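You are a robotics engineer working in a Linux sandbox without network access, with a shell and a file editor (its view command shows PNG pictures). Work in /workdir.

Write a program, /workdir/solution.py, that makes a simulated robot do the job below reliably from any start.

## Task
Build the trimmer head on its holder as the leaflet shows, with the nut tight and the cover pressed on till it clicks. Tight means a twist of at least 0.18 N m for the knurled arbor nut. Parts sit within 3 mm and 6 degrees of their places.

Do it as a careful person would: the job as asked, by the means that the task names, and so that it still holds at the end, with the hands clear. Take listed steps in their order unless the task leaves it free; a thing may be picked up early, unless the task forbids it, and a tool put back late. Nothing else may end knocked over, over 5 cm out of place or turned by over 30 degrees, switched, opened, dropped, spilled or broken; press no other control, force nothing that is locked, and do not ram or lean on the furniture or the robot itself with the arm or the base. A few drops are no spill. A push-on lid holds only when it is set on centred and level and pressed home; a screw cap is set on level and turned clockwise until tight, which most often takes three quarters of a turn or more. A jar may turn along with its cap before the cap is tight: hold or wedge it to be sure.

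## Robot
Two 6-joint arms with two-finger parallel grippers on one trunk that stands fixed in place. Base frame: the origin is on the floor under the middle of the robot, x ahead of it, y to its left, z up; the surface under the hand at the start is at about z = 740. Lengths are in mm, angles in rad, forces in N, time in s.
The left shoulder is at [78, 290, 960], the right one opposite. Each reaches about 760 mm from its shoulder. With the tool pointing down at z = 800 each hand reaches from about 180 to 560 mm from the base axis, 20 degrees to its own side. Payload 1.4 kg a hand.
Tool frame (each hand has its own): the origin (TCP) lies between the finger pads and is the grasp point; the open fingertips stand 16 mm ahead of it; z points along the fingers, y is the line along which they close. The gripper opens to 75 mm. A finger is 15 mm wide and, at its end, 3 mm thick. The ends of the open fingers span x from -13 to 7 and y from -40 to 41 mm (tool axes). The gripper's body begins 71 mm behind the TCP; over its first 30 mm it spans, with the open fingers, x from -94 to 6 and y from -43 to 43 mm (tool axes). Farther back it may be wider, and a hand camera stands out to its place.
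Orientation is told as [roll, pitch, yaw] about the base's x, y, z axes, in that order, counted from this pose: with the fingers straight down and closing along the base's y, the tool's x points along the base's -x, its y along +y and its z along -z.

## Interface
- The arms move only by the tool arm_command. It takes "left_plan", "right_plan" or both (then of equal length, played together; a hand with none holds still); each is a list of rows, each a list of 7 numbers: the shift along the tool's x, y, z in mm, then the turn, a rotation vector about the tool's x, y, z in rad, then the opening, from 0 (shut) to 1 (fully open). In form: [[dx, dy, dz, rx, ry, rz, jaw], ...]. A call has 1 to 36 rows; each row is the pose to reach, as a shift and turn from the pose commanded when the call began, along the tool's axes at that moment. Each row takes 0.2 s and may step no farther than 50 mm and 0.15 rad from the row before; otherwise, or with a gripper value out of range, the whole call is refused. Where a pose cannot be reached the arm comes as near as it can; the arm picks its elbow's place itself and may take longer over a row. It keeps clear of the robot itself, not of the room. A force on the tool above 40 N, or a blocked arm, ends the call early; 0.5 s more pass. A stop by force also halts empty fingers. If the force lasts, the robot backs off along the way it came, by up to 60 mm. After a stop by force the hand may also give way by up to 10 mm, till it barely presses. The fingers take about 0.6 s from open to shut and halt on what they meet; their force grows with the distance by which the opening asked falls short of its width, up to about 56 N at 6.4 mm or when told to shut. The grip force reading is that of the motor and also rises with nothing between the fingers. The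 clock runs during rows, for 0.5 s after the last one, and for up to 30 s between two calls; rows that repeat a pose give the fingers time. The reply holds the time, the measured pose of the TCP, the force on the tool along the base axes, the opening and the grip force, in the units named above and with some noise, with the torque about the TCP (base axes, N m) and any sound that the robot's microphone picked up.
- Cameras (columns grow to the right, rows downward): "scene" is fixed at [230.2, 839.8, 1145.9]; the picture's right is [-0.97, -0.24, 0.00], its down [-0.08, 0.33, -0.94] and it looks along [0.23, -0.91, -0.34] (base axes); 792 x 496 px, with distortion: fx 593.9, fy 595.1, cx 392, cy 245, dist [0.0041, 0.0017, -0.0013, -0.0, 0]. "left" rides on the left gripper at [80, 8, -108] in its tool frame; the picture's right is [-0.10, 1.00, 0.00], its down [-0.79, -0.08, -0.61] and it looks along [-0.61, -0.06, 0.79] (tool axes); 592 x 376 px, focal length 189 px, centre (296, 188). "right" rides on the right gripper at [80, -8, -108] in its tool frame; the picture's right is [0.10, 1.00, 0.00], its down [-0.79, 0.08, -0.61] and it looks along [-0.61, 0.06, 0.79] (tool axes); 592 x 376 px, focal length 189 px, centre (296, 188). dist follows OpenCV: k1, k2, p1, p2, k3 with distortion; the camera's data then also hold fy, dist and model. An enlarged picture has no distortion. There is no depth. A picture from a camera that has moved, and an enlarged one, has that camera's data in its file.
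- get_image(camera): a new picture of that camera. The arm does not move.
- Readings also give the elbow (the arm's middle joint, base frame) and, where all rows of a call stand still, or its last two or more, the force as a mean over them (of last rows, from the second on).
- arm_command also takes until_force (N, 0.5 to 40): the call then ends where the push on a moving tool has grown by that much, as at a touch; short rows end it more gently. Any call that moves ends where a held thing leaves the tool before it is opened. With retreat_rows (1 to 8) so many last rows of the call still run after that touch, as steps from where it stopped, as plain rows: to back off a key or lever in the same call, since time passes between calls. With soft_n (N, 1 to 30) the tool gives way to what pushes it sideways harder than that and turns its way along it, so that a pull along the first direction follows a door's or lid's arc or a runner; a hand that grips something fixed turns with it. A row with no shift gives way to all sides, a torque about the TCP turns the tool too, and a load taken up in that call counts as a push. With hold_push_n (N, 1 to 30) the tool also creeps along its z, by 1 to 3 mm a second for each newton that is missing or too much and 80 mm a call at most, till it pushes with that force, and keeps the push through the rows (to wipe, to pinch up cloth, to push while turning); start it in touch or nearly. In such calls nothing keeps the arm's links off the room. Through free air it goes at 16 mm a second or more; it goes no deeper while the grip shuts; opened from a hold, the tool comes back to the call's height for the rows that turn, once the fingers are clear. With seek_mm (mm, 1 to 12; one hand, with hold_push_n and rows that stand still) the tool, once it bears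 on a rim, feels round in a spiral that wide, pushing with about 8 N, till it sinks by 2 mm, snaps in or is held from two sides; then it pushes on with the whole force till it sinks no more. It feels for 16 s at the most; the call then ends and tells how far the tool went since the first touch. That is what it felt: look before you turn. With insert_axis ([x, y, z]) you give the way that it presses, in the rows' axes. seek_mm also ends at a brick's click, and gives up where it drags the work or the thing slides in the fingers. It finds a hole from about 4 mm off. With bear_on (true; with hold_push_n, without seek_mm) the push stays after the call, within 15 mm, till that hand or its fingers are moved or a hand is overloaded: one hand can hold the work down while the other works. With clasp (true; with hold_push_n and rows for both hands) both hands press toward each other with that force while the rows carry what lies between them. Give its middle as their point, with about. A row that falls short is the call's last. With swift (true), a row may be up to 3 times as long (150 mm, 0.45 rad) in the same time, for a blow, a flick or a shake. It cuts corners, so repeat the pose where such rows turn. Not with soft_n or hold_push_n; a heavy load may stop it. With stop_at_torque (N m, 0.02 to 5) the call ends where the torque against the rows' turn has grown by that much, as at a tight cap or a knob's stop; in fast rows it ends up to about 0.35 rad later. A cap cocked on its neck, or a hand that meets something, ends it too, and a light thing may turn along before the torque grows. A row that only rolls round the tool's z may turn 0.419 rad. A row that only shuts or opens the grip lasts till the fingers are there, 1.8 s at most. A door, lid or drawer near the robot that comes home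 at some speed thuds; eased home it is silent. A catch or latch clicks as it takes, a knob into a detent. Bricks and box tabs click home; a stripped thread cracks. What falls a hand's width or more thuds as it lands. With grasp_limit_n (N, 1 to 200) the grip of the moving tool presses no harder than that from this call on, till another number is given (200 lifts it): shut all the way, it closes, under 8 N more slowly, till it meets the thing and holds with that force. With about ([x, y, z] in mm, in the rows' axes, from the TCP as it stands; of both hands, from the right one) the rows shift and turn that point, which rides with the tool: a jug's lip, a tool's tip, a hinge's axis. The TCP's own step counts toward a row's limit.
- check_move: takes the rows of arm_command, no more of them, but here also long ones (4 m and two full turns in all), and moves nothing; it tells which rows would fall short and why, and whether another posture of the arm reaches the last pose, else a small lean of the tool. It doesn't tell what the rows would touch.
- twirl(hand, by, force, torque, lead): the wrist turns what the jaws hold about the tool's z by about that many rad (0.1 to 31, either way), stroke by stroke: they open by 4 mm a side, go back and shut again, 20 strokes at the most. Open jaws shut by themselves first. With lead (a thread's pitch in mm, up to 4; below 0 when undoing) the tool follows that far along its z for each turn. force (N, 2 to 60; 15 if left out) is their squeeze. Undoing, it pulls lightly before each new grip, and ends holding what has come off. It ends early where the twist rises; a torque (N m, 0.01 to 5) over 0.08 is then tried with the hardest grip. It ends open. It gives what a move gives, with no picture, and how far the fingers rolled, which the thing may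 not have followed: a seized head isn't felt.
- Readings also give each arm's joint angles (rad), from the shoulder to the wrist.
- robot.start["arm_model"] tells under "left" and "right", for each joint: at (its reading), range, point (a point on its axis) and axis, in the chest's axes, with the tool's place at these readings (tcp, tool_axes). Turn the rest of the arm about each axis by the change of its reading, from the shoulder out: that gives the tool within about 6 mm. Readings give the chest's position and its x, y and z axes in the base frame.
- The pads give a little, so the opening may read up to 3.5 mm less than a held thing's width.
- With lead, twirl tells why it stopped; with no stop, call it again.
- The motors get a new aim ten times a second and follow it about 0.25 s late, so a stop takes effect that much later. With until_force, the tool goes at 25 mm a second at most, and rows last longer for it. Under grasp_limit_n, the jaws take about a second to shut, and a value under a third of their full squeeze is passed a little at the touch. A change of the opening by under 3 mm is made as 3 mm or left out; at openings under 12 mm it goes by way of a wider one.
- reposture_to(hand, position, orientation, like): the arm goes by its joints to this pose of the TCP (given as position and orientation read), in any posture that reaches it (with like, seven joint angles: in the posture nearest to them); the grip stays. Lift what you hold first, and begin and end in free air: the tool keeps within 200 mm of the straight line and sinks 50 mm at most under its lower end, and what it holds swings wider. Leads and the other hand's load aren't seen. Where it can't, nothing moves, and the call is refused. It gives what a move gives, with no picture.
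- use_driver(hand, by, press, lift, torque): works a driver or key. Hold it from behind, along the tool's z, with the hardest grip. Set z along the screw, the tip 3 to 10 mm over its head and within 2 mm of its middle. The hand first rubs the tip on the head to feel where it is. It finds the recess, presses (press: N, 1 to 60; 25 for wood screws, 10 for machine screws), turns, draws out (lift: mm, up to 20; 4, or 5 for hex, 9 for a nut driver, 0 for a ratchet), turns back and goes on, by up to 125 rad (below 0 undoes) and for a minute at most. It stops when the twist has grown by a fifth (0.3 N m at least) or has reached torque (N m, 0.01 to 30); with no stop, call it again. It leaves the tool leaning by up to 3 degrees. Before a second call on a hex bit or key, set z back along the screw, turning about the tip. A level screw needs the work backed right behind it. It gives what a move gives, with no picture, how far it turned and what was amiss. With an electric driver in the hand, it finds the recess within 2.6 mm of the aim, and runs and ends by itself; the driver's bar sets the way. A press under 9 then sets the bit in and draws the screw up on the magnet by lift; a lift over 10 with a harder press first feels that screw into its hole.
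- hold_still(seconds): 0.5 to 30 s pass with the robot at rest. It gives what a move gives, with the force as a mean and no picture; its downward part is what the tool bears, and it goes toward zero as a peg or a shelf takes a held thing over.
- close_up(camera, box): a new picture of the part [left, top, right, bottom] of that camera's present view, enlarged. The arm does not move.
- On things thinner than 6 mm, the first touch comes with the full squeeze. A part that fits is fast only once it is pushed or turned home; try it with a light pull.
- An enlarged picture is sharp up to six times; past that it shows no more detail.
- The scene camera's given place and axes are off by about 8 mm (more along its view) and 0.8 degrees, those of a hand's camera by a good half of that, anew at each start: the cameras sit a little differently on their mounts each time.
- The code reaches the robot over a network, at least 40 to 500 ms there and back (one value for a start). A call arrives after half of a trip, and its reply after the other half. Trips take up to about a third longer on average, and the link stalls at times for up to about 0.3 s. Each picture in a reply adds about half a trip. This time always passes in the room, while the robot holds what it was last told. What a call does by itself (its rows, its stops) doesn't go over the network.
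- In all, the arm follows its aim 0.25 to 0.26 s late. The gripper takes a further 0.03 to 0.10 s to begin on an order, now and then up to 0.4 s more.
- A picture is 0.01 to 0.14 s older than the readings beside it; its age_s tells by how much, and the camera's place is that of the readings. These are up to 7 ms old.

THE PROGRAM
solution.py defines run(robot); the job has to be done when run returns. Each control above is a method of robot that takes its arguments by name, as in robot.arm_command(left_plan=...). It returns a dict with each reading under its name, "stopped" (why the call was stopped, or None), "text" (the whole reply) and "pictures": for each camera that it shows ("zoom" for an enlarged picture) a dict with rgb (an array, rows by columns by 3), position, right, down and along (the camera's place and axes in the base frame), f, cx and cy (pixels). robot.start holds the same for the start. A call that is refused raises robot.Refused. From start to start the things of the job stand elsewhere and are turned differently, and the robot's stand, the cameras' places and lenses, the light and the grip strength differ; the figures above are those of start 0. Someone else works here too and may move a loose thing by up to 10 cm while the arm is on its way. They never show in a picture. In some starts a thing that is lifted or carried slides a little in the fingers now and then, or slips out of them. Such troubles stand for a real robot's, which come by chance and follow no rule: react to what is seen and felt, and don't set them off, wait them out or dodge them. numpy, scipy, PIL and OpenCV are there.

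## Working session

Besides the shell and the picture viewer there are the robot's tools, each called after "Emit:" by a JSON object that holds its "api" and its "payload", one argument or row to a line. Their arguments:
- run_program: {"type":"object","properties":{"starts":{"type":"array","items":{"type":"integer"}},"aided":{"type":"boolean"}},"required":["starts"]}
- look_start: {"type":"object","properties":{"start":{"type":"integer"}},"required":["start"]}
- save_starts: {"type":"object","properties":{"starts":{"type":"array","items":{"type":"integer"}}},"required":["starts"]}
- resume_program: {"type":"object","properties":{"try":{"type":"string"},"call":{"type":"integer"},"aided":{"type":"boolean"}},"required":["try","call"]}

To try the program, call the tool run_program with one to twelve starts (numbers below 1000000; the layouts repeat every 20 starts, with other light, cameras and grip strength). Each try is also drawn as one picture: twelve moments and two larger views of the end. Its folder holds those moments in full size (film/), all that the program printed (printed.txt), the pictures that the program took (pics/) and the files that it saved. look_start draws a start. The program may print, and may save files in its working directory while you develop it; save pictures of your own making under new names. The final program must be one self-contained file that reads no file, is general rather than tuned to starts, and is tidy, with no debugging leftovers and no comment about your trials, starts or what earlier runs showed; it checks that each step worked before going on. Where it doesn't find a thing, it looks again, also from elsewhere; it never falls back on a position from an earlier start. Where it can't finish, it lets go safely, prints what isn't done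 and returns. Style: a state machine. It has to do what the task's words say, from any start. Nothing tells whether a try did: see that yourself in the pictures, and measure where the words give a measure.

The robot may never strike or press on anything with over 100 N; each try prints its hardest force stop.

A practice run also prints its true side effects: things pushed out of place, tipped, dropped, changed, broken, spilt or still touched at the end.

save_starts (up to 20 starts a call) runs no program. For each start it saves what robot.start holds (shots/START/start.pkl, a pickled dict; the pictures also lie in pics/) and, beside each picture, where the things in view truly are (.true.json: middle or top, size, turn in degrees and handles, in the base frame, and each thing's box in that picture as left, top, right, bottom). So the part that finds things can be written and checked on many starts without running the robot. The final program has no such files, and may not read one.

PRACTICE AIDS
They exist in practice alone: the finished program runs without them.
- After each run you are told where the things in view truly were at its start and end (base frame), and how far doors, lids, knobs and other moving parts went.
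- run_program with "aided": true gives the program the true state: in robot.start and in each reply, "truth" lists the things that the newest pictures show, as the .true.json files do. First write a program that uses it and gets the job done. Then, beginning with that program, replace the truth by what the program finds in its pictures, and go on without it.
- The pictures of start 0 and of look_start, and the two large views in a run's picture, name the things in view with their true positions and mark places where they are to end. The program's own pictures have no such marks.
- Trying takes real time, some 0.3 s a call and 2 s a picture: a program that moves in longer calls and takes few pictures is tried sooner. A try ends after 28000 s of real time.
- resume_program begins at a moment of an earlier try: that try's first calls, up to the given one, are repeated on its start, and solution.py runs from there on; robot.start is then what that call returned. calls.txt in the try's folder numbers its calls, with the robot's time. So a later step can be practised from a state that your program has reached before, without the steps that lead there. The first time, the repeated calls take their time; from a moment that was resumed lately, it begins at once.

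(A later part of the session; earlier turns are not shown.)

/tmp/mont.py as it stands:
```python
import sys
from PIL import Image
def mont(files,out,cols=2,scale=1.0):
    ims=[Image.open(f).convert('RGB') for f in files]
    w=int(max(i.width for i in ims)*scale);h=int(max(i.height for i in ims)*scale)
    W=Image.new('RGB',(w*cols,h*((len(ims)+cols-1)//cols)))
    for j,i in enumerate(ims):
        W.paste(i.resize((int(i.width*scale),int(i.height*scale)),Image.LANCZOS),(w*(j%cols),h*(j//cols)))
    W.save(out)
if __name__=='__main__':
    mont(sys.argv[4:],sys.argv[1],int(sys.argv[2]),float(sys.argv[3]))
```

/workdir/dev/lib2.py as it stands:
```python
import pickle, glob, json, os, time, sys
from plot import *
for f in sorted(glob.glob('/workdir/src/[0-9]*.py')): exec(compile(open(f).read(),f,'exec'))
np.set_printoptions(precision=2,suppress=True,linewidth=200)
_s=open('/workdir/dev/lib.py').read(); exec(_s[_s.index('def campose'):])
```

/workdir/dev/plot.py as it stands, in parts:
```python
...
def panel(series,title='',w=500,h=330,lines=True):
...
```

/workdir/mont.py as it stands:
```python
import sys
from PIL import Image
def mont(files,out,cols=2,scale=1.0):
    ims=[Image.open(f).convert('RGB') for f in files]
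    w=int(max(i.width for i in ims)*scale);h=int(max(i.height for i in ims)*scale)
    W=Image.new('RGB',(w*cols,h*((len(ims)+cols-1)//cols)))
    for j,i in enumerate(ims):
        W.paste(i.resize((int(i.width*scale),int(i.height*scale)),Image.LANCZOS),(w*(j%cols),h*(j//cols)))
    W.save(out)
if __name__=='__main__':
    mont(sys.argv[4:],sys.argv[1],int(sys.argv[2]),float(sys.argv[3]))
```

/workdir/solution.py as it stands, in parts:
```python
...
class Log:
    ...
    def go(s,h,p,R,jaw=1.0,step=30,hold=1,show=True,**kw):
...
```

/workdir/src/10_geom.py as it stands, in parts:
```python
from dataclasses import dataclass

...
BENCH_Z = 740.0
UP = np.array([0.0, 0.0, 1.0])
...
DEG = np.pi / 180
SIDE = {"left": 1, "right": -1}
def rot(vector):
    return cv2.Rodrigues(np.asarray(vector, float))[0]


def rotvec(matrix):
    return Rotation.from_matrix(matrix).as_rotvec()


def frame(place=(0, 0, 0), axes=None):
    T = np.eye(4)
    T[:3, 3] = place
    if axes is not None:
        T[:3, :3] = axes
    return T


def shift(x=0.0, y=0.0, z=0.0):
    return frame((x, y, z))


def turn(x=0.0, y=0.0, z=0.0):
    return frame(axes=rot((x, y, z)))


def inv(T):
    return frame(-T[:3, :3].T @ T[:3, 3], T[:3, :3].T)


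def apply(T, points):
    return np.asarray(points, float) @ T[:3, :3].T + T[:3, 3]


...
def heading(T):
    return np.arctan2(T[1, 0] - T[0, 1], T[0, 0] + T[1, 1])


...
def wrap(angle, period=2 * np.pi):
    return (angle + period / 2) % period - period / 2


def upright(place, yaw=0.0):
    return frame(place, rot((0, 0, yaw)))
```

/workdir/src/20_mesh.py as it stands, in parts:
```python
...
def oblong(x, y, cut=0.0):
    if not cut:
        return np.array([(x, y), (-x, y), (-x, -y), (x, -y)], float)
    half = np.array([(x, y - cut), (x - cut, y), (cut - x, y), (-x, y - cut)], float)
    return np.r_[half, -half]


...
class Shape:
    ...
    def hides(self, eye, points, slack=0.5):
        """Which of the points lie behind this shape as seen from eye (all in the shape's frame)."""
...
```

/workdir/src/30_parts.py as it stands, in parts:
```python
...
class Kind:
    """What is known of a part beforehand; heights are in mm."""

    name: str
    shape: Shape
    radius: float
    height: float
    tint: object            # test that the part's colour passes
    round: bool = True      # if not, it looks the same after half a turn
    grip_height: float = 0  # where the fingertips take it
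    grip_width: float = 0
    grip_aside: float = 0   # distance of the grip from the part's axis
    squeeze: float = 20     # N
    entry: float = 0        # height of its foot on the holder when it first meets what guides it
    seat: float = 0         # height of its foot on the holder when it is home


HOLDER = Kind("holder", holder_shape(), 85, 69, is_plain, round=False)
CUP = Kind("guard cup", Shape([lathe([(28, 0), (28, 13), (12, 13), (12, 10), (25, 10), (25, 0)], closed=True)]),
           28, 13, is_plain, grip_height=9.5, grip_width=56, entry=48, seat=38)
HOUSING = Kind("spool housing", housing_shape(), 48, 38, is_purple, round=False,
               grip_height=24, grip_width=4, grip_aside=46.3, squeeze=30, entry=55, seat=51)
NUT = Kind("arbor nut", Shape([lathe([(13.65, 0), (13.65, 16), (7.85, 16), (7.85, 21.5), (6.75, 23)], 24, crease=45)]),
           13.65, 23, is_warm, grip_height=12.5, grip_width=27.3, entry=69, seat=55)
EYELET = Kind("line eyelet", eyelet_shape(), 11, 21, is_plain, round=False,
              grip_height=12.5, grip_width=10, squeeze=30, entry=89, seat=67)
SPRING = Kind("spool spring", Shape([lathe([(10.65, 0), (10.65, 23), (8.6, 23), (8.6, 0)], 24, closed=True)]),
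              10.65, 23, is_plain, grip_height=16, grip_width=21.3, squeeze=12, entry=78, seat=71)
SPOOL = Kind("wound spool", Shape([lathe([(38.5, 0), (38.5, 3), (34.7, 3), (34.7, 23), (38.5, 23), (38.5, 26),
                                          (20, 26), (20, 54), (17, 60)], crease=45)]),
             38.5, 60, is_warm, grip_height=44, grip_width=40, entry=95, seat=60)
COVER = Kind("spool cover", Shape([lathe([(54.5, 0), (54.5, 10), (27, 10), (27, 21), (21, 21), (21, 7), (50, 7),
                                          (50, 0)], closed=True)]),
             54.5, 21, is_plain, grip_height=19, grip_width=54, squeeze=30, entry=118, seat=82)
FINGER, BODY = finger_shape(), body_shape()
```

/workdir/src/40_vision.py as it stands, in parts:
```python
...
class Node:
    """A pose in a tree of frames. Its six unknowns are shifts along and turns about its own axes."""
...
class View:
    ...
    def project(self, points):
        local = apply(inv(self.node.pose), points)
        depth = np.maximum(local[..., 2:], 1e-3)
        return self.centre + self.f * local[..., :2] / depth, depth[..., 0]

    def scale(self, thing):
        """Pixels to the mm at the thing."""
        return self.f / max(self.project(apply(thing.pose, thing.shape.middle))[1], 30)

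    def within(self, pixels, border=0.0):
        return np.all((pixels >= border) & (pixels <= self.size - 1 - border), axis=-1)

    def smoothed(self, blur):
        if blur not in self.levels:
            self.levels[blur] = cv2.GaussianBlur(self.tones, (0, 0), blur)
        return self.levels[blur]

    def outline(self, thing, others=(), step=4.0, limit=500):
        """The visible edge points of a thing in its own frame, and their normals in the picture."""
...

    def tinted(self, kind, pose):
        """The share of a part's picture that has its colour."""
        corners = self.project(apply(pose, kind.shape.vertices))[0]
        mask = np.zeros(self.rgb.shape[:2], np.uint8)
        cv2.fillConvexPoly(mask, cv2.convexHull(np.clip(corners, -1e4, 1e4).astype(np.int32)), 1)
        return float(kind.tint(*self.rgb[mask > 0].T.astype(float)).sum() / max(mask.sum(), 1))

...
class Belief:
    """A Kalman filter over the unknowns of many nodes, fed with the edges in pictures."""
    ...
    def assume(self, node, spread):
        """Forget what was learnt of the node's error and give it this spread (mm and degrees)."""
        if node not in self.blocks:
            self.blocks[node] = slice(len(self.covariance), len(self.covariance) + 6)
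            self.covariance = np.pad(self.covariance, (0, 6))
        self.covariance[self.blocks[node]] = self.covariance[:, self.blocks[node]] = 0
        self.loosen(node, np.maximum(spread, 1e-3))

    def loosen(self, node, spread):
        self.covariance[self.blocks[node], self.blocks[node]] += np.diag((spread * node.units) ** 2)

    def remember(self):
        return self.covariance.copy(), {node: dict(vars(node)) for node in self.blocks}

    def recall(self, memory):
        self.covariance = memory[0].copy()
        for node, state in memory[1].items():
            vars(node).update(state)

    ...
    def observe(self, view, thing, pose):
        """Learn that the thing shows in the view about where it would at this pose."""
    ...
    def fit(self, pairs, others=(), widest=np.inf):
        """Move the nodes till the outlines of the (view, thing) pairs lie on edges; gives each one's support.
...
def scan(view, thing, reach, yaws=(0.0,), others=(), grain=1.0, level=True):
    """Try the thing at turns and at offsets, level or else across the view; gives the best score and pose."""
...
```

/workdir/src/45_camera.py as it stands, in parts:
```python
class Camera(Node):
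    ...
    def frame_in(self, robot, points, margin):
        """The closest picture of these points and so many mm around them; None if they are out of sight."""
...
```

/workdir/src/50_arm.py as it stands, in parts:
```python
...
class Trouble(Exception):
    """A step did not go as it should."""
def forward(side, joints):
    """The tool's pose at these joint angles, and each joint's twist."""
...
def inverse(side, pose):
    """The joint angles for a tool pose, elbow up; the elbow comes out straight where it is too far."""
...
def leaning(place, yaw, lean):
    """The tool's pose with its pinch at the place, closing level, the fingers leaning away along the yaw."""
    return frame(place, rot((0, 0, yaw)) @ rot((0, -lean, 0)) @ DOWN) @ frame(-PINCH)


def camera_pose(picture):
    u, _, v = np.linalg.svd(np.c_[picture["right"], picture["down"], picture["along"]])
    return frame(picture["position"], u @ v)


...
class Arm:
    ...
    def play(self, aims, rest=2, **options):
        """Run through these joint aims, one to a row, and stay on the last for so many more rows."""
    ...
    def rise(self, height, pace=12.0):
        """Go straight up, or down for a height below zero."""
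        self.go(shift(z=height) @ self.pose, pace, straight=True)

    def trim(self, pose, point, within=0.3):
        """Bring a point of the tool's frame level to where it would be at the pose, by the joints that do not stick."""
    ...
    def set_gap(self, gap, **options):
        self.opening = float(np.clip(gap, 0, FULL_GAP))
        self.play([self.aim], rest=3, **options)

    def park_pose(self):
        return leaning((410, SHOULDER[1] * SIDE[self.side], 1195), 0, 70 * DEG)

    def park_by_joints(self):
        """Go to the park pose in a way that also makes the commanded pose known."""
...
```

```bash
cd /workdir/src && cat > 60_bench.py <<'E'
# ---------------------------------------------------------------- what is where

SEEN = 0.15           # least support for a thing to count as seen in a picture
LYING = (25, 25, 0.15, 0.1, 0.1, 10)


class Part(Node):
    """A thing of the job; its parent is the bench, a hand or the holder, and None while it is not found."""

    def __init__(self, kind):
        super().__init__(np.eye(4), None, kind.shape)
        self.kind = kind

    @property
    def place(self):
        return self.pose[:3, 3]

    @property
    def points(self):
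        return apply(self.pose, self.shape.vertices)


class Workplace:
    """The cameras, the arms and the things, and the ways to see where they are."""

    def __init__(self, robot):
        self.robot, self.belief = robot, Belief()
        picture = robot.start["pictures"]["scene"]
        self.scene = Camera("scene", picture, camera_pose(picture))
        self.bench = Node(shift(z=BENCH_Z))
        self.belief.assume(self.scene, (7, 7, 16, 0.8, 0.8, 0.8))
        self.belief.assume(self.bench, (0, 0, 1.5, 0.1, 0.1, 0))
        self.arms = {side: Arm(robot, side, self.belief) for side in SIDE}
        self.holder = Part(HOLDER)
        self.parts = [Part(kind) for kind in (CUP, HOUSING, NUT, EYELET, EYELET, SPRING, SPOOL, COVER)]

    def known(self):
        return [part for part in [self.holder] + self.parts if part.parent]

    def blockers(self):
        return self.known() + [node for arm in self.arms.values() for node in arm.fingers + [arm.body]]

    def attach(self, part, parent, pose, spread):
        part.parent, part.local = parent, inv(parent.pose) @ pose
        self.belief.assume(part, spread)

    def measure(self, pairs, least=SEEN):
        """Refine the belief with those (view, thing) pairs that show well; gives each pair's support."""
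        pairs = [(view, thing) for view, thing in pairs if view and len(view.outline(thing, self.blockers())[0]) > 9]
        supports, before = dict.fromkeys(pairs, 0.0), self.belief.remember()
        while pairs:
            for view, thing in pairs:
                doubt = self.belief.doubt(view, thing) / view.scale(thing)
                if doubt > 3:
                    reach = min(2.5 * doubt, 50)
                    score, pose = scan(view, thing, reach, others=self.blockers(), grain=max(reach / 35, 0.6), level=False)
                    if score > 0.05:
                        self.belief.observe(view, thing, pose)
            supports.update(zip(pairs, self.belief.fit(pairs, self.blockers(), widest=6)))
            if min(supports[pair] for pair in pairs) >= least:
                break
            pairs = [pair for pair in pairs if supports[pair] >= least]
            self.belief.recall(before)
        DEV.measured(self, supports)  #DEV
        return supports

    def look(self, arm, groups, fingers=False):
        """One picture of each group by the hand's camera and one of all by the scene's; gives the best supports."""
        things = list(dict.fromkeys(thing for group in groups for thing in group))
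        pairs = []
        for group in groups:
            view = arm.camera.frame_in(self.robot, np.concatenate([thing.points for thing in group]), 12)
            pairs += [(view, thing) for thing in group]
        tips = apply(arm.pose, [(0, y, z) for y in (-arm.gap / 2, arm.gap / 2) for z in (-20, 16)])
        view = self.scene.frame_in(self.robot, np.concatenate([tips] + [thing.points for thing in things]), 12)
        supports = self.measure(pairs + [(view, thing) for thing in things + arm.fingers * fingers])
        return {thing: max([0] + [s for (_, seen), s in supports.items() if seen is thing]) for thing in things}

    def sight_fingers(self, arm):
        """Learn how the hand's camera sits, from the fingers."""
        points = np.concatenate([apply(finger.pose, FINGER.vertices[:16]) for finger in arm.fingers])
        view = arm.camera.frame_in(self.robot, points, 15)
        supports = self.belief.fit([(view, finger) for finger in arm.fingers], arm.fingers)
        DEV.measured(self, {(view, f): s for f, s in zip(arm.fingers, supports)})  #DEV
        return min(supports)

    # ------------------------------------------------------------ searching

    def spots(self, around=None, reach=0.0):
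        """Places on the bench, 60 mm apart, that a hand can get to; only those near a given place, if any."""
        grid = np.stack(np.meshgrid(np.arange(270, 760, 60), np.arange(-450, 451, 60), [BENCH_Z]), -1).reshape(-1, 3)
        keep = np.hypot(grid[:, 0] - SHOULDER[0], np.abs(grid[:, 1]) - SHOULDER[1]) < 740
        if around is not None:
            keep &= np.linalg.norm((grid - around)[:, :2], axis=1) < reach + 43
        return grid[keep]

    def pictures_of(self, camera, spots, zoom):
        """Enlarged pictures that together show all of these spots that the camera can see."""
        pixels, depth = camera.whole.project(spots)
        pixels = pixels[camera.whole.within(pixels) & (depth > 30)]
        pixels = pixels[pixels[:, 1] < (camera.whole.size[1] if camera is self.scene else camera.whole.centre[1])]
        views, half = [], 0.42 * camera.whole.size / zoom
        while len(pixels):
            near = pixels[pixels[:, 0] <= pixels[:, 0].min() + 2 * half[0]]
            near = near[near[:, 1] <= near[:, 1].min() + 2 * half[1]]
            middle = (near.min(0) + near.max(0)) / 2
            views.append(camera.box(self.robot, middle, zoom))
            pixels = pixels[np.any(np.abs(pixels - middle) > half + 0.01, axis=1)]
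        return views

    def stands_free(self, view, kind, pose):
        """Whether a part could stand here: apart from the other things, not behind one, with bench around it."""
        eye, middle = view.node.pose[:3, 3], apply(pose, [kind.shape.middle])
        if any(np.linalg.norm(other.place - pose[:3, 3]) < kind.radius + min(other.kind.radius, 55) - 3
               for other in self.known() if other.parent is self.bench):
            return False
        if kind.radius > 20:
            return True
        if any(other.shape.hides(apply(inv(other.pose), eye), apply(inv(other.pose), middle))[0]
               for other in self.blockers()):
            return False
        angles = np.arange(16) * np.pi / 8
        ring = view.project(middle)[0] + np.c_[np.cos(angles), np.sin(angles)] * 24 * view.scale(Node(pose, shape=kind.shape))
        bench = view.colours(view.project(self.spots())[0])
        around = view.colours(ring)
        return len(bench) < 5 or np.sum(np.abs(around / np.median(bench, axis=0) - 1).max(1) < 0.13) >= 7

    def candidates(self, views, kind, spots):
        """Poses at which the views seem to show this kind of part, the likeliest first."""
        yaws = [0.0] if kind.round else np.arange(-4, 5) * 8 * DEG if kind is HOLDER else np.arange(6) * np.pi / 6
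        found = []
        for spot in spots:
            view = min(views, key=lambda v: np.abs(v.project(spot)[0] / v.size - 0.5).max())
            pixel, depth = view.project(spot)
            if not view.within(pixel, -20):
                continue
            cells = [(0, 0)] if depth > 500 else oblong(15, 15)
            for x, y in cells:
                ghost = Node(frame(spot + (x, y, 0)), shape=kind.shape)
                score, pose = scan(view, ghost, 30 / len(cells) ** 0.5, yaws, self.blockers(), grain=1.5)
                if score > 0.06 and view.tinted(kind, pose) > kind.share and self.stands_free(view, kind, pose):
                    found.append((score, pose))
        best = []
        for _, pose in sorted(found, key=lambda entry: -entry[0]):
            if all(np.linalg.norm((pose - other)[:2, 3]) > 15 for other in best):
                best.append(pose)
        DEV.log("candidates", kind.name, views[0].node.name, [(round(s, 2), p[:2, 3].round().tolist()) for s, p in sorted(found, key=lambda e: -e[0])[:5]])  #DEV
        return best

    def confirm(self, part, camera, pose, reach=6.0):
        """Take a close picture of where the part may lie, and put it there in the belief if it shows."""
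        kind, before = part.kind, self.belief.remember()
        part.parent = None
        view = camera.frame_in(self.robot, apply(pose, kind.shape.vertices), reach + 8)
        if view:
            yaws = [0.0] if kind.round else np.arange(-9, 9) * (1.5 if kind is HOLDER else 10) * DEG
            pose = scan(view, Node(pose, shape=kind.shape), reach, yaws, self.blockers(), grain=0.7)[1]
            self.attach(part, self.bench, pose, LYING)
            self.belief.observe(view, part, pose)
            support = self.belief.fit([(view, part)], self.blockers(), widest=2.5)[0]
            DEV.measured(self, {(view, part): support}, "confirm tint %.2f" % view.tinted(kind, part.pose))  #DEV
            if support > kind.clear and view.tinted(kind, part.pose) > kind.share:
                return True
        self.belief.recall(before)
        part.parent = None
        return False

    def search(self, parts, camera, spots):
        """Look for these parts around the spots, the big ones first."""
        views = self.pictures_of(camera, spots, 2.0)
        for part in sorted(parts, key=lambda p: -p.kind.radius) if views else []:
            part.parent = None
            near = spots if part is not self.holder else spots[np.abs(spots[:, 1]) < 200]
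            any(self.confirm(part, camera, pose) for pose in self.candidates(views, part.kind, near)[:3])

    # ------------------------------------------------------------ keeping clear

    def obstacles(self, without=None):
        """Upright cylinders (x, y, radius, top) around the things on the bench and the holder."""
        rows = [(*part.place[:2], part.kind.radius + 1, part.points[:, 2].max())
                for part in self.known() if part not in (without, self.holder) and not isinstance(part.parent, Hand)]
        if self.holder.parent:
            posts = [(0, 0, 27, 69), (0, 0, 43, 24), (0, 0, 66, 6), (45, 0, 19, 50), (75, 0, 19, 56), (105, 0, 19, 56)]
            posts += [(x, y, 16, 13) for x, y in oblong(44, 54)]
            rows += [(*apply(self.holder.pose, (x, y, 0))[:2], radius, BENCH_Z + top) for x, y, radius, top in posts]
        return np.array(rows).reshape(-1, 4)


def hand_spheres(gap):
    """Balls (x, y, z, radius) in the tool's frame that cover the low parts of a hand."""
    finger = [(2, 2, 13, 4), (-5, 2, 13, 4), (2, 3, 0, 5), (-16, 3, 0, 5), (0, 6, -18, 8), (-32, 6, -18, 8),
              (-4, 13, -45, 13), (-45, 13, -42, 13), (-85, 13, -53, 13)]
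    balls = [(x, side * (y + gap / 2), z, r) for x, y, z, r in finger for side in (1, -1)]
    balls += [(-4, y, -71, 14) for y in (-32, 0, 32)] + [(87, 0, -118, 22), (50, 0, -120, 12), (15, 0, -120, 12)]
    return np.array(balls, float)


def clearance(pose, balls, obstacles):
    """The least distance, in mm, from the balls at this pose of the tool to the obstacles."""
    centres = apply(pose, balls[:, :3])[:, None]
    aside = np.linalg.norm(centres[..., :2] - obstacles[:, :2], axis=2) - obstacles[:, 2]
    return float(np.min(np.maximum(aside, centres[..., 2] - obstacles[:, 3]) - balls[:, 3:], initial=100))


E
python - <<'E'
s=open('40_vision.py').read()
s=s.replace('''    def tinted(''','''    def colours(self, pixels):
        u, v = pixels[self.within(pixels)].astype(int).T
        return self.smoothed(1.4)[v, u]

    def tinted(''')
open('40_vision.py','w').write(s)
s=open('30_parts.py').read()
s=s.replace('''    round: bool = True ''','''    share: float = 0.6      # how much of its picture has that colour, at least
    clear: float = 0.25     # the support that tells it from other things
    round: bool = True ''')
s=s.replace("48, 38, is_purple, round","48, 38, is_purple, share=0.4, round").replace("13.65, 23, is_warm,","13.65, 23, is_warm, share=0.4,").replace("38.5, 60, is_warm,","38.5, 60, is_warm, share=0.1,")
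open('30_parts.py','w').write(s)
E
cat > 70_job.py <<'E'
# ---------------------------------------------------------------- the job

HOVER = 50.0          # height over a grip from which the part is looked at
SPARE = 22.0          # how much wider than a part the fingers open for it
OVERVIEWS = (((500, 170), -10), ((440, 260), 5), ((560, 300), 0), ((420, 60), -35))


@dataclass
class Grasp:
    arm: Arm
    yaw: float          # of the hand as it takes the part
    lean: float
    aside: float        # where the pinch is along the closing line, from the part's axis
    skew: float         # by how much the closing fingers will turn the part
    seat_yaw: float     # of the hand as it puts the part in

    def pose(self, kind, foot, yaw):
        return leaning(foot + rot((0, 0, yaw)) @ (0, self.aside, kind.grip_height), yaw, self.lean)


class Job:
    """A state machine: each state is a method that does its step, checks it and returns the next state."""

    def __init__(self, robot):
        self.world = Workplace(robot)
        self.todo = list(self.world.parts)
        self.grasp, self.setbacks = None, 0

    @property
    def part(self):
        return self.todo[0]

    @property
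    def arm(self):
        return self.grasp.arm

    def fitted(self, kind):
        return [part for part in self.world.parts if part.kind is kind and part not in self.todo]

    # ------------------------------------------------------------ getting about

    def travel(self, arm, goal, carrying=None):
        """Take the hand to the goal, as high over the things as it takes."""
        for other in self.world.arms.values():
            if other is not arm and not other.parked:
                self.park(other)
        self.cross(arm, goal, carrying)

    def park(self, arm):
        self.cross(arm, arm.park_pose())
        arm.parked = True

    def cross(self, arm, goal, carrying=None):
        balls, obstacles = hand_spheres(max(arm.gap, arm.opening)), self.world.obstacles()
        if carrying:
            rim = apply(carrying.local, carrying.shape.vertices[::3])
            balls = np.r_[balls, np.c_[rim, np.zeros(len(rim))]]

        def raised(pose, level):
            pose = shift(z=max(level - pose[2, 3], 0)) @ pose
            inward = SHOULDER[:2] * (1, SIDE[arm.side]) - pose[:2, 3]
            steps = (shift(*(inward * part)) @ pose for part in np.arange(0, 0.5, 0.01))
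            return next((step for step in steps if arm.leeway(step) > 0.08), pose)

        for level in np.arange(BENCH_Z + 50, BENCH_Z + 260, 10):
            ends = [raised(pose, level) for pose in (arm.pose, goal)]
            path = np.linspace(*(inverse(arm.side, pose) for pose in ends), 30)[1:-1]
            if min(clearance(forward(arm.side, joints)[0], balls, obstacles) for joints in path) > 20:
                break
        if ends[0][2, 3] > arm.pose[2, 3] + 3:
            arm.go(ends[0], 20, straight=True, rest=0)
        if ends[1][2, 3] > goal[2, 3] + 3:
            arm.go(ends[1], rest=1)
            arm.go(goal, 15, straight=True)
        else:
            arm.go(goal)

    # ------------------------------------------------------------ planning a grasp

    def seat_of(self, part):
        """The pose in which the part is home."""
        holder = self.world.holder.pose
        if part.kind in (CUP, HOUSING, NUT, SPRING):
            return holder @ shift(z=part.kind.seat) @ turn(z=np.pi / 2)
        housing = self.fitted(HOUSING)[0]
        level = upright((*housing.place[:2], holder[2, 3] + part.kind.seat), heading(housing.pose))
        if part.kind is not EYELET:
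            return level
        slots = sorted((level @ shift(x) for x in (45, -45)), key=lambda slot: slot[1, 3])
        taken = [eyelet.place for eyelet in self.fitted(EYELET)]
        return next(slot for slot in slots if all(np.linalg.norm(slot[:3, 3] - place) > 30 for place in taken))

    def plan(self, part):
        """The grasp that is easiest on the arm and keeps farthest from the other things."""
        kind, seat = part.kind, self.seat_of(part)
        obstacles, balls = self.world.obstacles(without=part), hand_spheres(min(kind.grip_width + SPARE, FULL_GAP))

        def effort(arm, pose, lift):
            leeway = min(arm.leeway(pose), arm.leeway(shift(z=lift) @ pose))
            joints = inverse(arm.side, pose)
            return (np.inf if leeway < 0.1 else 0.3 / leeway) + (joints[4] - np.pi / 2) ** 2 + 0.4 * joints[5] ** 2

        def crowding(pose):
            room = clearance(pose, balls, obstacles)
            return np.inf if room < 3 else 8 / room

        options = []
        yaws = np.arange(-120, 121, 6) * DEG
        for arm, lean, aside in product(self.world.arms.values(), np.arange(22, 50, 3) * DEG,
                                        {kind.grip_aside, -kind.grip_aside}):
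            grasp = Grasp(arm, 0, lean, aside, 0, 0)

            def placing(yaw):
                return effort(arm, grasp.pose(kind, seat[:3, 3], yaw), kind.entry - kind.seat + 25)

            if kind.round:
                best = min(yaws, key=placing)
                ways = [(yaw, 0, best) for yaw in yaws]
            else:
                across = heading(part.pose) + np.pi / 2
                skews = np.arange(-24, 25, 6) * DEG if kind is EYELET else [0]
                angles = [0] if kind is EYELET else np.arange(42, 139, 6) * DEG
                ways = [(wrap(across + angle + half + skew), skew, wrap(heading(seat) + np.pi / 2 + angle, np.pi))
                        for angle in angles for half in (0, np.pi) for skew in skews]
            for yaw, skew, seat_yaw in ways:
                pose = grasp.pose(kind, part.place, yaw)
                cost = 0.5 * effort(arm, pose, HOVER)
                if cost < np.inf:
                    cost += crowding(pose) + placing(seat_yaw) + 2 * lean ** 2 + 4 * abs(skew)
                    options.append((cost, Grasp(arm, yaw, lean, aside, skew, seat_yaw)))
        cost, grasp = min(options, key=lambda option: option[0], default=(np.inf, None))
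        if cost == np.inf:
            raise Trouble(f"no hand can get at the {kind.name}")
        DEV.log("plan", kind.name, grasp.arm.side, np.round([cost, grasp.yaw / DEG, grasp.lean / DEG, grasp.aside, grasp.skew / DEG, grasp.seat_yaw / DEG], 1))  #DEV
        return grasp

    # ------------------------------------------------------------ the states

    def survey(self):
        world = self.world
        for arm in world.arms.values():
            arm.park_by_joints()
        world.search(world.parts + [world.holder], world.scene, world.spots())
        if not world.holder.parent:
            raise Trouble("the holder is not in sight")
        return self.calibrate

    def calibrate(self):
        """Each hand looks at its fingers and at the holder from two sides, which shows its true pose."""
        world = self.world
        for side in ("right", "left"):
            arm, sign = world.arms[side], SIDE[side]
            for (x, y, z), yaw, lean, gap in (((-45, 45, 150), -35, 28, FULL_GAP), ((-20, 10, 125), 5, 38, 20)):
                arm.opening = gap
                self.travel(arm, leaning(world.holder.place + (x, y * sign, z), yaw * sign * DEG, lean * DEG))
                world.sight_fingers(arm)
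                if world.look(arm, [[world.holder]], fingers=True)[world.holder] < SEEN:
                    raise Trouble(f"the {side} hand does not see the holder")
        return self.find

    def find(self):
        world, part = self.world, self.part
        for (x, y), yaw in OVERVIEWS:
            for arm in world.arms.values():
                if not part.parent:
                    sign = SIDE[arm.side]
                    self.travel(arm, leaning((x, y * sign, BENCH_Z + 160), yaw * sign * DEG, 25 * DEG))
                    world.search([part], arm.camera, world.spots(arm.pose[:3, 3], 230))
        if not part.parent:
            raise Trouble(f"the {part.kind.name} is nowhere to be seen")
        return self.approach

    def grip_pose(self):
        return self.grasp.pose(self.part.kind, self.part.place, self.grasp.yaw)

    def approach(self):
        world, part = self.world, self.part
        self.grasp = self.plan(part)
        self.arm.opening = min(part.kind.grip_width + SPARE, FULL_GAP)
        self.travel(self.arm, shift(z=HOVER) @ self.grip_pose())
        for height in (part.kind.height - part.kind.grip_height + 16, None):
            world.belief.loosen(part, np.array((1, 1, 0, 0, 0, 3)))
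            if world.look(self.arm, [[part]], fingers=True)[part] < SEEN:
                raise Trouble("lost")
            if height:
                self.grasp = self.plan(part)
                self.arm.go(shift(z=height) @ self.grip_pose(), 12, straight=True)
        return self.take

    def take(self):
        world, arm, part, kind = self.world, self.arm, self.part, self.part.kind
        goal = self.grip_pose()
        arm.trim(shift(z=arm.pose[2, 3] - goal[2, 3]) @ goal, PINCH, 0.8)
        arm.rise(goal[2, 3] - arm.pose[2, 3], 5)
        DEV.log("grip error", DEV.error(arm.pose, goal, PINCH), arm.force)  #DEV
        arm.trim(goal, PINCH, 0.8)
        DEV.log("grip error", DEV.error(arm.pose, goal, PINCH), arm.force)  #DEV
        arm.set_gap(0, grasp_limit_n=kind.squeeze)
        arm.play([arm.aim], rest=3)
        DEV.log("gap", arm.gap, arm.force)  #DEV
        yaw = self.grasp.yaw if kind.round else heading(part.pose) + self.grasp.skew
        held = inv(arm.pose) @ upright(part.place, yaw)
        held[1, 3] = (inv(goal) @ part.pose)[1, 3]
        world.attach(part, arm.hand, arm.pose @ held, (1.5, 1.5, 1.5, 2, 2, 2))
        arm.rise(25)
        expected = part.pose  #DEV
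        if world.look(arm, [[part]])[part] < SEEN:
            raise Trouble("not held")
        DEV.log("in hand", DEV.error(part.pose, expected), arm.gap)  #DEV
        return self.carry

    def hand_pose_for(self, height):
        """The hand's pose that has the held part over its seat, with its foot at this height on the holder."""
        part = self.part
        seat, period = self.seat_of(part), 1e-6 if part.kind.round else np.pi
        wanted = self.grasp.seat_yaw + heading(inv(leaning((0, 0, 0), 0, self.grasp.lean) @ inv(part.local) @ part.local) @ np.eye(4)) * 0
        wanted = self.grasp.seat_yaw + heading(leaning((0, 0, 0), 0, self.grasp.lean) @ part.local)
        yaw = wanted + wrap(heading(seat) - wanted, period)
        return upright(seat[:3, 3] + UP * (height - part.kind.seat), yaw) @ inv(part.local)

    def height(self):
        """How high the part's foot is on the holder."""
        return self.part.place[2] - self.world.holder.place[2]

    def miss(self):
        """How far the part's foot is from being over its seat."""
        return (self.part.place - self.seat_of(self.part)[:3, 3])[:2]

    def watch(self):
        """Look at the part and the holder; gives the part's support."""
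        world, part = self.world, self.part
        world.belief.loosen(part, np.array((0.3, 0.3, 0.3, 0.5, 0.5, 0.5)))
        marks = [world.holder] + self.fitted(HOUSING)
        support = world.look(self.arm, [marks + [part]] + [[part]] * (part.kind.radius < 20))[part]
        DEV.log("watch h %.1f" % self.height(), self.miss(), DEV.error(part.pose, self.hand_pose_for(0) @ part.local)[3:], self.arm.force)  #DEV
        return support

    def carry(self):
        self.travel(self.arm, self.hand_pose_for(self.part.kind.entry + 22), self.part)
        self.watch()
        return self.align

    def line_up(self, within=0.3):
        self.arm.trim(self.hand_pose_for(self.height()), self.part.local[:3, 3], within)

    def align(self):
        arm, kind = self.arm, self.part.kind
        arm.go(self.hand_pose_for(kind.entry + 10), 6, straight=True)
        self.watch()
        self.line_up(0.6)
        arm.rise(kind.entry + 4 - self.height(), 3)
        for _ in range(4):
            self.line_up()
            self.watch()
            if np.linalg.norm(self.miss()) < 0.5:
                break
        return self.lower

    def lower(self):
        arm, kind = self.arm, self.part.kind
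        free = arm.force[2]
        while arm.force[2] < free + 2.5 and self.height() > kind.seat - 8:
            arm.rise(-3.5, 2)
            DEV.log("lower h %.1f" % self.height(), self.miss(), arm.force)  #DEV
        self.watch()
        return self.release

    def release(self):
        world, arm, part = self.world, self.arm, self.part
        arm.set_gap(arm.gap + 14)
        world.attach(part, world.holder, part.pose, (1, 1, 2, 1.5, 1.5, 2))
        arm.rise(part.kind.entry - part.kind.seat + 25)
        self.watch()
        self.todo.pop(0)
        return self.find if self.todo else None

    def run(self, state=None):
        state = state or self.survey
        while state:
            DEV.enter(self, state)  #DEV
            state = state()


def run(robot):
    Job(robot).run()
E
sed -i '/wanted = self.grasp.seat_yaw + heading(inv/d' 70_job.py; sed -i 's/^from dataclasses import dataclass/from dataclasses import dataclass\nfrom itertools import product/' 10_geom.py
cat > ../dev/wrap.py <<'E'


import pickle, sys, types, os, traceback, time
np.set_printoptions(precision=2, suppress=True, linewidth=200)
class Spy:
    def __init__(s, robot): s.r = robot; s.start = robot.start; s.Refused = robot.Refused; s.n = 0
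    def __getattr__(s, name):
        def call(**k):
            r = getattr(s.r, name)(**k); s.n += 1; DEV.calls = s.n
            if 'clock' in r: DEV.clock = r['clock']
            extra = [l for l in r['text'].splitlines() if not l.startswith(('left', 'right', 'chest', 'clock'))] if name != 'close_up' else []
            if extra: DEV.log('  reply:', extra)
            return r
        return call
class Stop(BaseException): pass
class DEV:
    calls = 0; clock = 0; k = 0; f = None
    @staticmethod
    def log(*a):
        if DEV.f is None: DEV.f = open('log.txt', 'w')
        print('[%d %.0fs]' % (DEV.calls, DEV.clock), *a, file=DEV.f, flush=True)
    @staticmethod
    def error(T, goal, point=(0, 0, 0)):
        return np.r_[apply(T, point) - apply(goal, point), rotvec(T[:3, :3] @ goal[:3, :3].T) / DEG].round(1)
    @staticmethod
    def measured(world, supports, note=''):
        views = list(dict.fromkeys(v for v, t in supports)); out = []; ims = []
        for v in views:
            im = v.rgb.copy()
            mine = [(t, s) for (w, t), s in supports.items() if w is v]
            for k, (t, s) in enumerate(mine):
                for u, w in np.round(v.project(apply(t.pose, v.outline(t, world.blockers())[0]))[0]).astype(int): im[w:w + 2, u:u + 2] = [(0, 255, 0), (255, 0, 0), (0, 255, 255), (255, 255, 0)][k % 4]
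            if v.node.name != 'scene': im = im[::-1, ::-1]
            ims.append(cv2.resize(im, (592, 376), interpolation=cv2.INTER_AREA))
            out.append(v.node.name[0] + ':' + ','.join('%s %d' % (t.kind.name.split()[-1][:4] if hasattr(t, 'kind') else 'f', s * 100) for t, s in mine))
        DEV.k += 1
        if ims: cv2.imwrite('v%03d.jpg' % DEV.k, np.hstack(ims)[..., ::-1])
        DEV.log('  v%03d' % DEV.k, note, ' | '.join(out))
    @staticmethod
    def enter(job, state):
        name = state.__name__ + ':' + (job.part.kind.name.split()[-1] if job.todo else '')
        DEV.log('==', name)
        class P(pickle.Pickler):
            def persistent_id(s, o):
                if isinstance(o, Spy): return 'robot'
                if isinstance(o, (Shape, Kind)): return shared()[id(o)]
                if isinstance(o, (type, types.FunctionType)) and globals().get(o.__name__) is o: return o.__name__
        P(open('s%03d.pkl' % DEV.calls, 'wb')).dump((job, state.__name__, DEV.calls, DEV.k))
        if name == STOP: raise Stop
def shared():
    d = {}
    for n, o in list(globals().items()):
        if isinstance(o, (Shape, Kind)): d[id(o)] = n
        if isinstance(o, Kind): d[id(o.shape)] = n + '.shape'
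    return d
def load(path, robot):
    class U(pickle.Unpickler):
        def persistent_load(s, n): return robot if n == 'robot' else eval(n)
    return U(open(path, 'rb')).load()
def run(robot):
    spy = Spy(robot); t0 = time.process_time()
    try:
        if RESUME:
            job, name, spy.n, DEV.k = load(RESUME, spy); DEV.calls = spy.n
            job.run(getattr(job, RESUME_STATE or name))
        else:
            job = Job(spy); job.run()
    except Stop: pass
    except Exception: DEV.log(traceback.format_exc()); print('CRASH', traceback.format_exc()[-300:])
    DEV.log('cpu %.0f' % (time.process_time() - t0), [(p.kind.name.split()[-1], p.place.round(1).tolist()) for p in job.world.known()])
E
cat > ../build.sh <<'E'
#!/bin/bash
# build.sh final | build.sh [STOP] [RESUME pickle] [state]
cd /workdir
if [ "$1" = final ]; then cat src/[0-9]*.py | grep -v '#DEV' > solution.py
else (cat src/[0-9]*.py dev/wrap.py; echo "STOP='$1'; RESUME='${2:+/workdir/runs/$2}'; RESUME_STATE='$3'") > solution.py; fi
python -m py_compile solution.py
E
chmod +x ../build.sh; ../build.sh find:nut
```

```text
(no output)
```

Emit:
{"api": "run_program", "payload": {
  "starts": [3]
}}

```text
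start 3: the program ran to its end; ended at 31 s after 16 calls; force stops 0; side effects: none; picture: runs/011_start3/film.png
truly, at the start (base frame, mm): guard cup middle [376.0, 86.0, 746.0], turned -98.0 degrees; spool housing middle [492.0, 307.0, 759.0], turned -92.0 degrees; line eyelet middle [481.0, 178.0, 751.0], turned -99.0 degrees; line eyelet middle [589.0, 141.0, 751.0], turned -68.0 degrees; spool spring middle [451.0, -39.0, 752.0], turned -123.0 degrees; wound spool middle [465.0, -288.0, 771.0], turned -110.0 degrees; knurled arbor nut middle [391.0, -112.0, 751.0], turned -121.0 degrees; spool cover middle [613.0, -312.0, 750.0], turned -62.0 degrees
truly, at the end (base frame, mm): guard cup middle [376.0, 86.0, 746.0], turned -98.0 degrees; spool housing middle [492.0, 307.0, 759.0], turned -92.0 degrees; line eyelet middle [481.0, 178.0, 751.0], turned -99.0 degrees; line eyelet middle [589.0, 141.0, 751.0], turned -68.0 degrees; spool spring middle [451.0, -39.0, 752.0], turned -123.0 degrees; wound spool middle [465.0, -288.0, 771.0], turned -110.0 degrees; knurled arbor nut middle [391.0, -112.0, 751.0], turned -121.0 degrees; spool cover middle [613.0, -312.0, 750.0], turned -62.0 degrees
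CRASH e, np.maximum(spread, 1e-3))
    ~~~~~~~~~~~^^^^^^^^^^^^^^^^^^^^^^^^^^^^^^^^
  File "solution.py", line 462, in loosen
    self.covariance[self.blocks[node], self.blocks[node]] += np.diag((spread * node.units) ** 2)
ValueError: operands could not be broadcast together with shapes (0,0) (6,6) (0,0)
```

```bash
cd /workdir && python - <<'E'
s=open('src/60_bench.py').read()
s=s.replace('''SPRING, SPOOL, COVER)]
''','''SPRING, SPOOL, COVER)]
        for part in [self.holder] + self.parts:
            self.belief.assume(part, LYING)
''')
open('src/60_bench.py','w').write(s)
E
./build.sh find:nut
```

```text
(no output)
```

Emit:
{"api": "run_program", "payload": {
  "starts": [3]
}}

```text
start 3: the program ran to its end; ended at 194 s after 160 calls; force stops 0; side effects: none; picture: runs/012_start3/film.png
truly, at the start (base frame, mm): guard cup middle [376.0, 86.0, 746.0], turned -98.0 degrees; spool housing middle [492.0, 307.0, 759.0], turned -92.0 degrees; line eyelet middle [481.0, 178.0, 751.0], turned -99.0 degrees; line eyelet middle [589.0, 141.0, 751.0], turned -68.0 degrees; spool spring middle [451.0, -39.0, 752.0], turned -123.0 degrees; wound spool middle [465.0, -288.0, 771.0], turned -110.0 degrees; knurled arbor nut middle [391.0, -112.0, 751.0], turned -121.0 degrees; spool cover middle [613.0, -312.0, 750.0], turned -62.0 degrees
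truly, at the end (base frame, mm): guard cup middle [550.0, 0.0, 784.0], turned -121.0 degrees; spool housing middle [551.0, 0.0, 814.0], turned 142.0 degrees; line eyelet middle [481.0, 178.0, 751.0], turned -99.0 degrees; line eyelet middle [589.0, 141.0, 751.0], turned -68.0 degrees; spool spring middle [451.0, -39.0, 752.0], turned -123.0 degrees; wound spool middle [465.0, -288.0, 771.0], turned -110.0 degrees; knurled arbor nut middle [391.0, -112.0, 751.0], turned -121.0 degrees; spool cover middle [613.0, -312.0, 750.0], turned -62.0 degrees; leaflet middle [773.0, 47.0, 873.0], turned -100.0 degrees
```

```bash
cd /workdir; cut -c1-190 runs/012_start3/log.txt | grep -v "joints allow"
```

```text
[0 0s] == survey:cup
[6 2s] candidates holder scene [(0.2, [560.0, -16.0]), (0.09, [434.0, -96.0]), (0.08, [693.0, -54.0]), (0.08, [561.0, 0.0]), (0.07, [684.0, -147.0])]
[7 2s]   v001 confirm tint 1.00 s:hold 48
[7 2s] candidates spool cover scene [(0.39, [621.0, -322.0]), (0.11, [610.0, -296.0]), (0.09, [714.0, -147.0]), (0.08, [501.0, -344.0]), (0.08, [480.0, -328.0])]
[8 2s]   v002 confirm tint 0.99 s:cove 69
[8 2s] candidates spool housing scene [(0.28, [496.0, 297.0]), (0.22, [496.0, 300.0]), (0.1, [464.0, 348.0]), (0.07, [543.0, 258.0])]
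[9 2s]   v003 confirm tint 0.93 s:hous 34
[9 2s] candidates wound spool scene [(0.38, [472.0, -300.0]), (0.37, [472.0, -300.0]), (0.1, [452.0, -232.0]), (0.1, [480.0, -300.0]), (0.1, [480.0, -302.0])]
[10 2s]   v004 confirm tint 0.27 s:spoo 59
[10 2s] candidates guard cup scene [(0.32, [382.0, 75.0]), (0.15, [502.0, -417.0]), (0.14, [652.0, -20.0]), (0.13, [524.0, -446.0]), (0.12, [696.0, -64.0])]
[11 2s]   v005 confirm tint 1.00 s:cup 51
[11 2s] candidates arbor nut scene [(0.3, [398.0, -122.0]), (0.28, [398.0, -120.0])]
[12 2s]   v006 confirm tint 0.95 s:nut 54
[12 2s] candidates line eyelet scene [(0.23, [462.0, -58.0]), (0.22, [462.0, -60.0]), (0.21, [594.0, 132.0]), (0.18, [486.0, 170.0]), (0.15, [424.0, -226.0])]
[13 2s]   v007 confirm tint 1.00 s:eyel 28
[13 2s] candidates line eyelet scene [(0.2, [594.0, 132.0]), (0.18, [486.0, 170.0]), (0.15, [424.0, -226.0]), (0.15, [471.0, 160.0]), (0.14, [603.0, -126.0])]
[14 2s]   v008 confirm tint 1.00 s:eyel 46
[14 2s] candidates spool spring scene [(0.14, [434.0, -208.0]), (0.12, [465.0, 206.0]), (0.12, [486.0, 168.0]), (0.11, [576.0, 92.0]), (0.11, [436.0, 4.0])]
[15 2s]   v009 confirm tint 0.93 s:spri 14
[16 2s]   v010 confirm tint 1.00 s:spri 4
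[17 2s]   v011 confirm tint 1.00 s:spri 13
[17 2s] == calibrate:cup
[19 35s]   v012  r:f 75,f 76
[21 35s]   v013  r:hold 46 | s:hold 52,f 75,f 70
[23 38s]   v014  r:f 72,f 72
[25 38s]   v015  r:hold 46 | s:hold 51,f 72,f 24
[28 48s]   v016  l:f 79,f 73
[30 48s]   v017  l:hold 52 | s:hold 53,f 76,f 81
[32 51s]   v018  l:f 74,f 77
[34 51s]   v019  l:hold 50 | s:hold 50,f 62,f 48
[34 51s] == find:cup
[34 51s] == approach:cup
[34 51s] plan guard cup right [ 1.3 48.  31.   0.   0.  30. ]
[38 62s]   v020  r:cup 44 | s:cup 48,f 68,f 63
[38 62s] plan guard cup right [ 1.3 48.  31.   0.   0.  30. ]
[41 65s]   v021  r:cup 50 | s:cup 48,f 63,f 52
[41 65s] == take:cup
[44 69s] grip error [ 1.   1.1  1.4  0.3 -0.6  0.2] [-0.4  -0.25  1.19]
[50 75s] grip error [ 0.3  0.8 -0.2  0.6 -0.5  0.1] [-1.2 -0.6  2.5]
[52 79s] gap 55.4 [-0.6  -0.83  1.3 ]
[55 81s]   v022  r:cup 44 | s:cup 52
[55 81s] in hand [-0.6 -0.1 -0.6 -0.   0.1 -1.5] 55.4
[55 81s] == carry:cup
[60 87s]   v023  r:hold 51,cup 61 | s:hold 48,cup 59
[60 87s] watch h 67.4 [-2.46 -1.08] [ 0.3  0.4 -0.3] [0.46 0.31 0.32]
[60 87s] == align:cup
[63 89s]   v024  r:hold 49,cup 61 | s:hold 49,cup 57
[63 89s] watch h 59.1 [0.74 0.81] [ 0.1 -0.3  0. ] [ 0.8  -0.02 -0.34]
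[76 103s]   v025  r:hold 49,cup 58 | s:hold 47,cup 53
[76 103s] watch h 50.1 [ 0.18 -0.44] [-0.2 -0.1  0. ] [-0.2  1.1 -1.5]
[76 103s] == lower:cup
[77 105s] lower h 50.6 [ 1.32 -0.06] [0.14 0.02 0.2 ]
[78 106s] lower h 48.2 [2.89 0.57] [-0.94 -0.37  0.25]
[79 108s] lower h 47.7 [3.9  0.64] [-1.05 -0.61  0.92]
[80 110s] lower h 47.7 [3.82 0.9 ] [-3.67 -1.63  2.26]
[82 110s]   v026  r:hold 48,cup 58 | s:hold 46,cup 52
[82 110s] watch h 48.3 [4.21 0.45] [-0.  -0.8  0. ] [-3.67 -1.63  2.26]
[82 110s] == release:cup
[86 114s]   v027  r:hold 48,cup 10 | s:hold 47,cup 16
[86 114s] watch h 46.7 [6.67 1.28] [ -0.3   1.3 -28.6] [-0.21 -0.25 -1.29]
[86 114s] == find:housing
[86 114s] == approach:housing
[86 114s] plan spool housing left [  1.8  58.   25.  -46.3   0.  -71. ]
[90 124s]   v028  l:hous 25 | s:hous 38,f 64,f 53
[90 124s] plan spool housing left [  1.8  58.   25.  -46.3   0.  -71. ]
[93 126s]   v029  l:hous 23 | s:hous 37,f 61,f 59
[93 126s] == take:housing
[98 133s] grip error [ 2.3 -0.1  4.4  0.2 -0.1 -0.1] [ 0.39 -0.45  0.98]
[104 139s] grip error [ 0.   0.5 -0.3  0.3  0.2 -0. ] [-0.4 -0.1  1.3]
[106 142s] gap 3.9 [-0.49 -0.15  0.09]
[109 144s]   v030  l:hous 23 | s:hous 33
[109 144s] in hand [ 0.1  0.  -0.3  0.5  0.8 -1.4] 3.9
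[109 144s] == carry:housing
[114 153s]   v031  l:hold 49,hous 24 | s:hold 49,hous 28
[114 153s] watch h 75.3 [7.9  5.56] [ 0.3 -0.5 -0.3] [-0.28 -0.08  0.18]
[114 153s] == align:housing
[117 155s]   v032  l:hold 47,hous 24 | s:hold 47,hous 29
[117 155s] watch h 69.3 [5.84 1.87] [ 0.3 -1.5 -0.4] [ 3.38 -0.63  1.58]
[127 165s]   v033  l:hold 45,hous 24 | s:hold 47,hous 28
[127 165s] watch h 62.2 [ 0.45 -2.16] [-0.3 -0.6 -0.3] [-0.3  0.1  3. ]
[135 171s]   v034  l:hold 47,hous 25 | s:hold 46,hous 29
[135 171s] watch h 62.3 [ 0.3  -1.82] [-0.3 -0.5 -0.4] [ 0.7 -1.1  2.2]
[143 178s]   v035  l:hold 47,hous 26 | s:hold 46,hous 29
[143 178s] watch h 62.2 [ 0.12 -1.04] [-0.1 -0.5 -0.2] [-1.8 -0.1  2.1]
[151 184s]   v036  l:hold 45,hous 25 | s:hold 46,hous 29
[151 184s] watch h 59.1 [-1.62  2.1 ] [0.4 0.  0.1] [-0.7 -0.7  0.5]
[151 184s] == lower:housing
[152 186s] lower h 54.9 [-1.03  1.68] [-1.24  0.25  0.82]
[153 188s] lower h 54.9 [0.58 0.51] [0.09 0.56 1.51]
[154 189s] lower h 55.0 [1.55 0.02] [ 1.43 -1.64  4.23]
[156 189s]   v037  l:hold 48,hous 24 | s:hold 46,hous 28
[156 189s] watch h 54.9 [1.51 0.14] [ 0.1 -0.8 -0.1] [ 1.43 -1.64  4.23]
[156 189s] == release:housing
[160 194s]   v038  l:hold 44,hous 26 | s:hold 48,hous 33
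[160 194s] watch h 54.9 [1.47 0.25] [-0.1  0.1 -1.7] [-1.86  0.99 -1.15]
[160 194s] == find:nut
[160 194s] cpu 33 [('holder', [552.0, 5.6, 739.4]), ('cup', [558.8, 7.0, 786.0]), ('housing', [553.6, 5.9, 794.2]), ('nut', [395.7, -109.7, 739.8]), ('eyelet', [457.2, -41.4, 739.6]), ('eyel
```

```bash
cd /workdir; python mont.py /tmp/a.png 1 1 runs/012_start3/v0{29,37}.jpg
```

```text
(no output)
```

View /tmp/a.png

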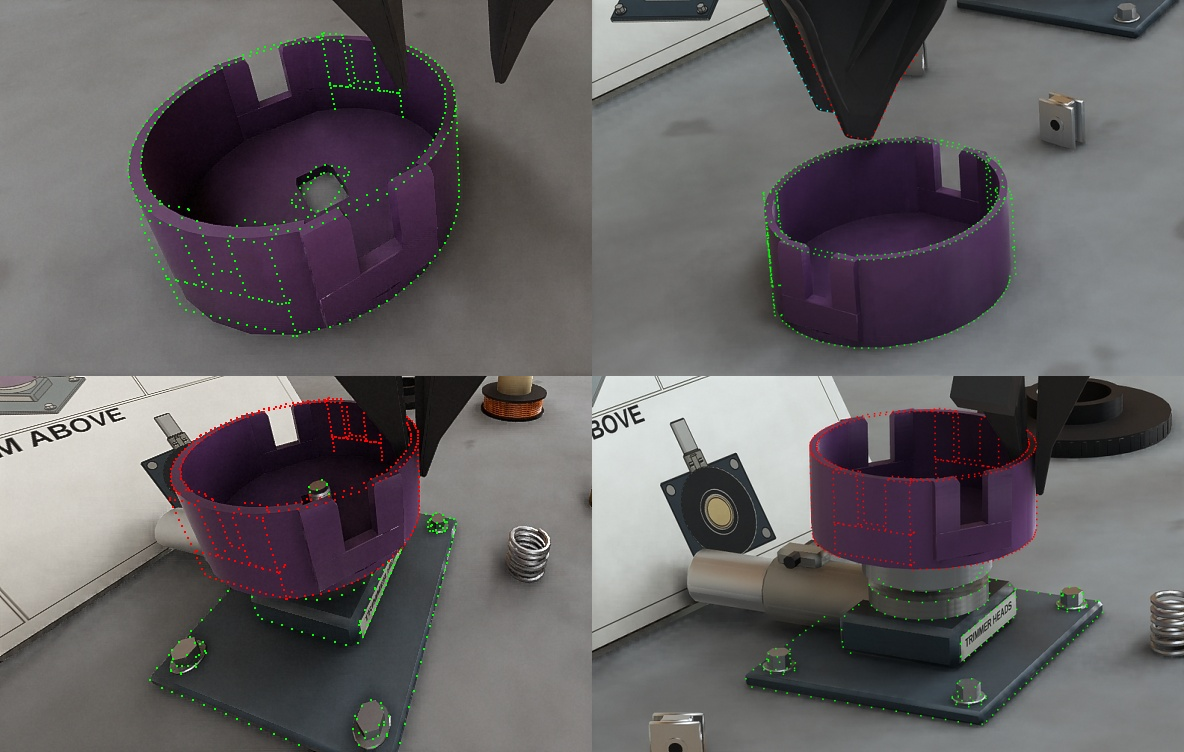

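```bash
cd /workdir; cat > dev/exp8.py <<'E'
def run(robot):
    spy=Spy(robot); b=Belief(); arm=Arm(spy,'left',b); arm.park_by_joints()
    arm.go(leaning((530,30,880),-30*DEG,38*DEG)); arm.rise(-20,5)
    out=[]
    for j,st,n in ((0,0.0015,10),(3,0.002,14),(4,0.002,12),(1,0.003,14)):
        for way in (1,-1):
            for k in range(n):
                a=arm.aim.copy(); a[j]+=way*st; arm.play([a],rest=1); out.append((j,arm.aim.copy(),arm.hand.joints.copy()))
    pickle.dump(out,open('stairs.pkl','wb'))
E
(cat src/[0-9]*.py dev/wrap.py dev/exp8.py) > solution.py
cat > dev/t16.py <<'E'
from lib2 import *
ims=[]
for d in sorted(glob.glob('../runs/013*')):
    o=pickle.load(open(d+'/stairs.pkl','rb'))
    for j in (0,3,4,1):
        A=np.array([a for k,a,q in o if k==j]);Q=np.array([q for k,a,q in o if k==j])
        ims.append(panel([((A[:,j]-A[0,j])*1e3,(Q[:,j]-A[0,j])*1e3)]+[((A[:,j]-A[0,j])*1e3,(Q[:,k]-Q[0,k])*1e3) for k in (2,3) if j==1],f'{d[-8:]} j{j}',380,250))
grid(ims,4,'/tmp/a.png')
E
```

```text
(no output)
```

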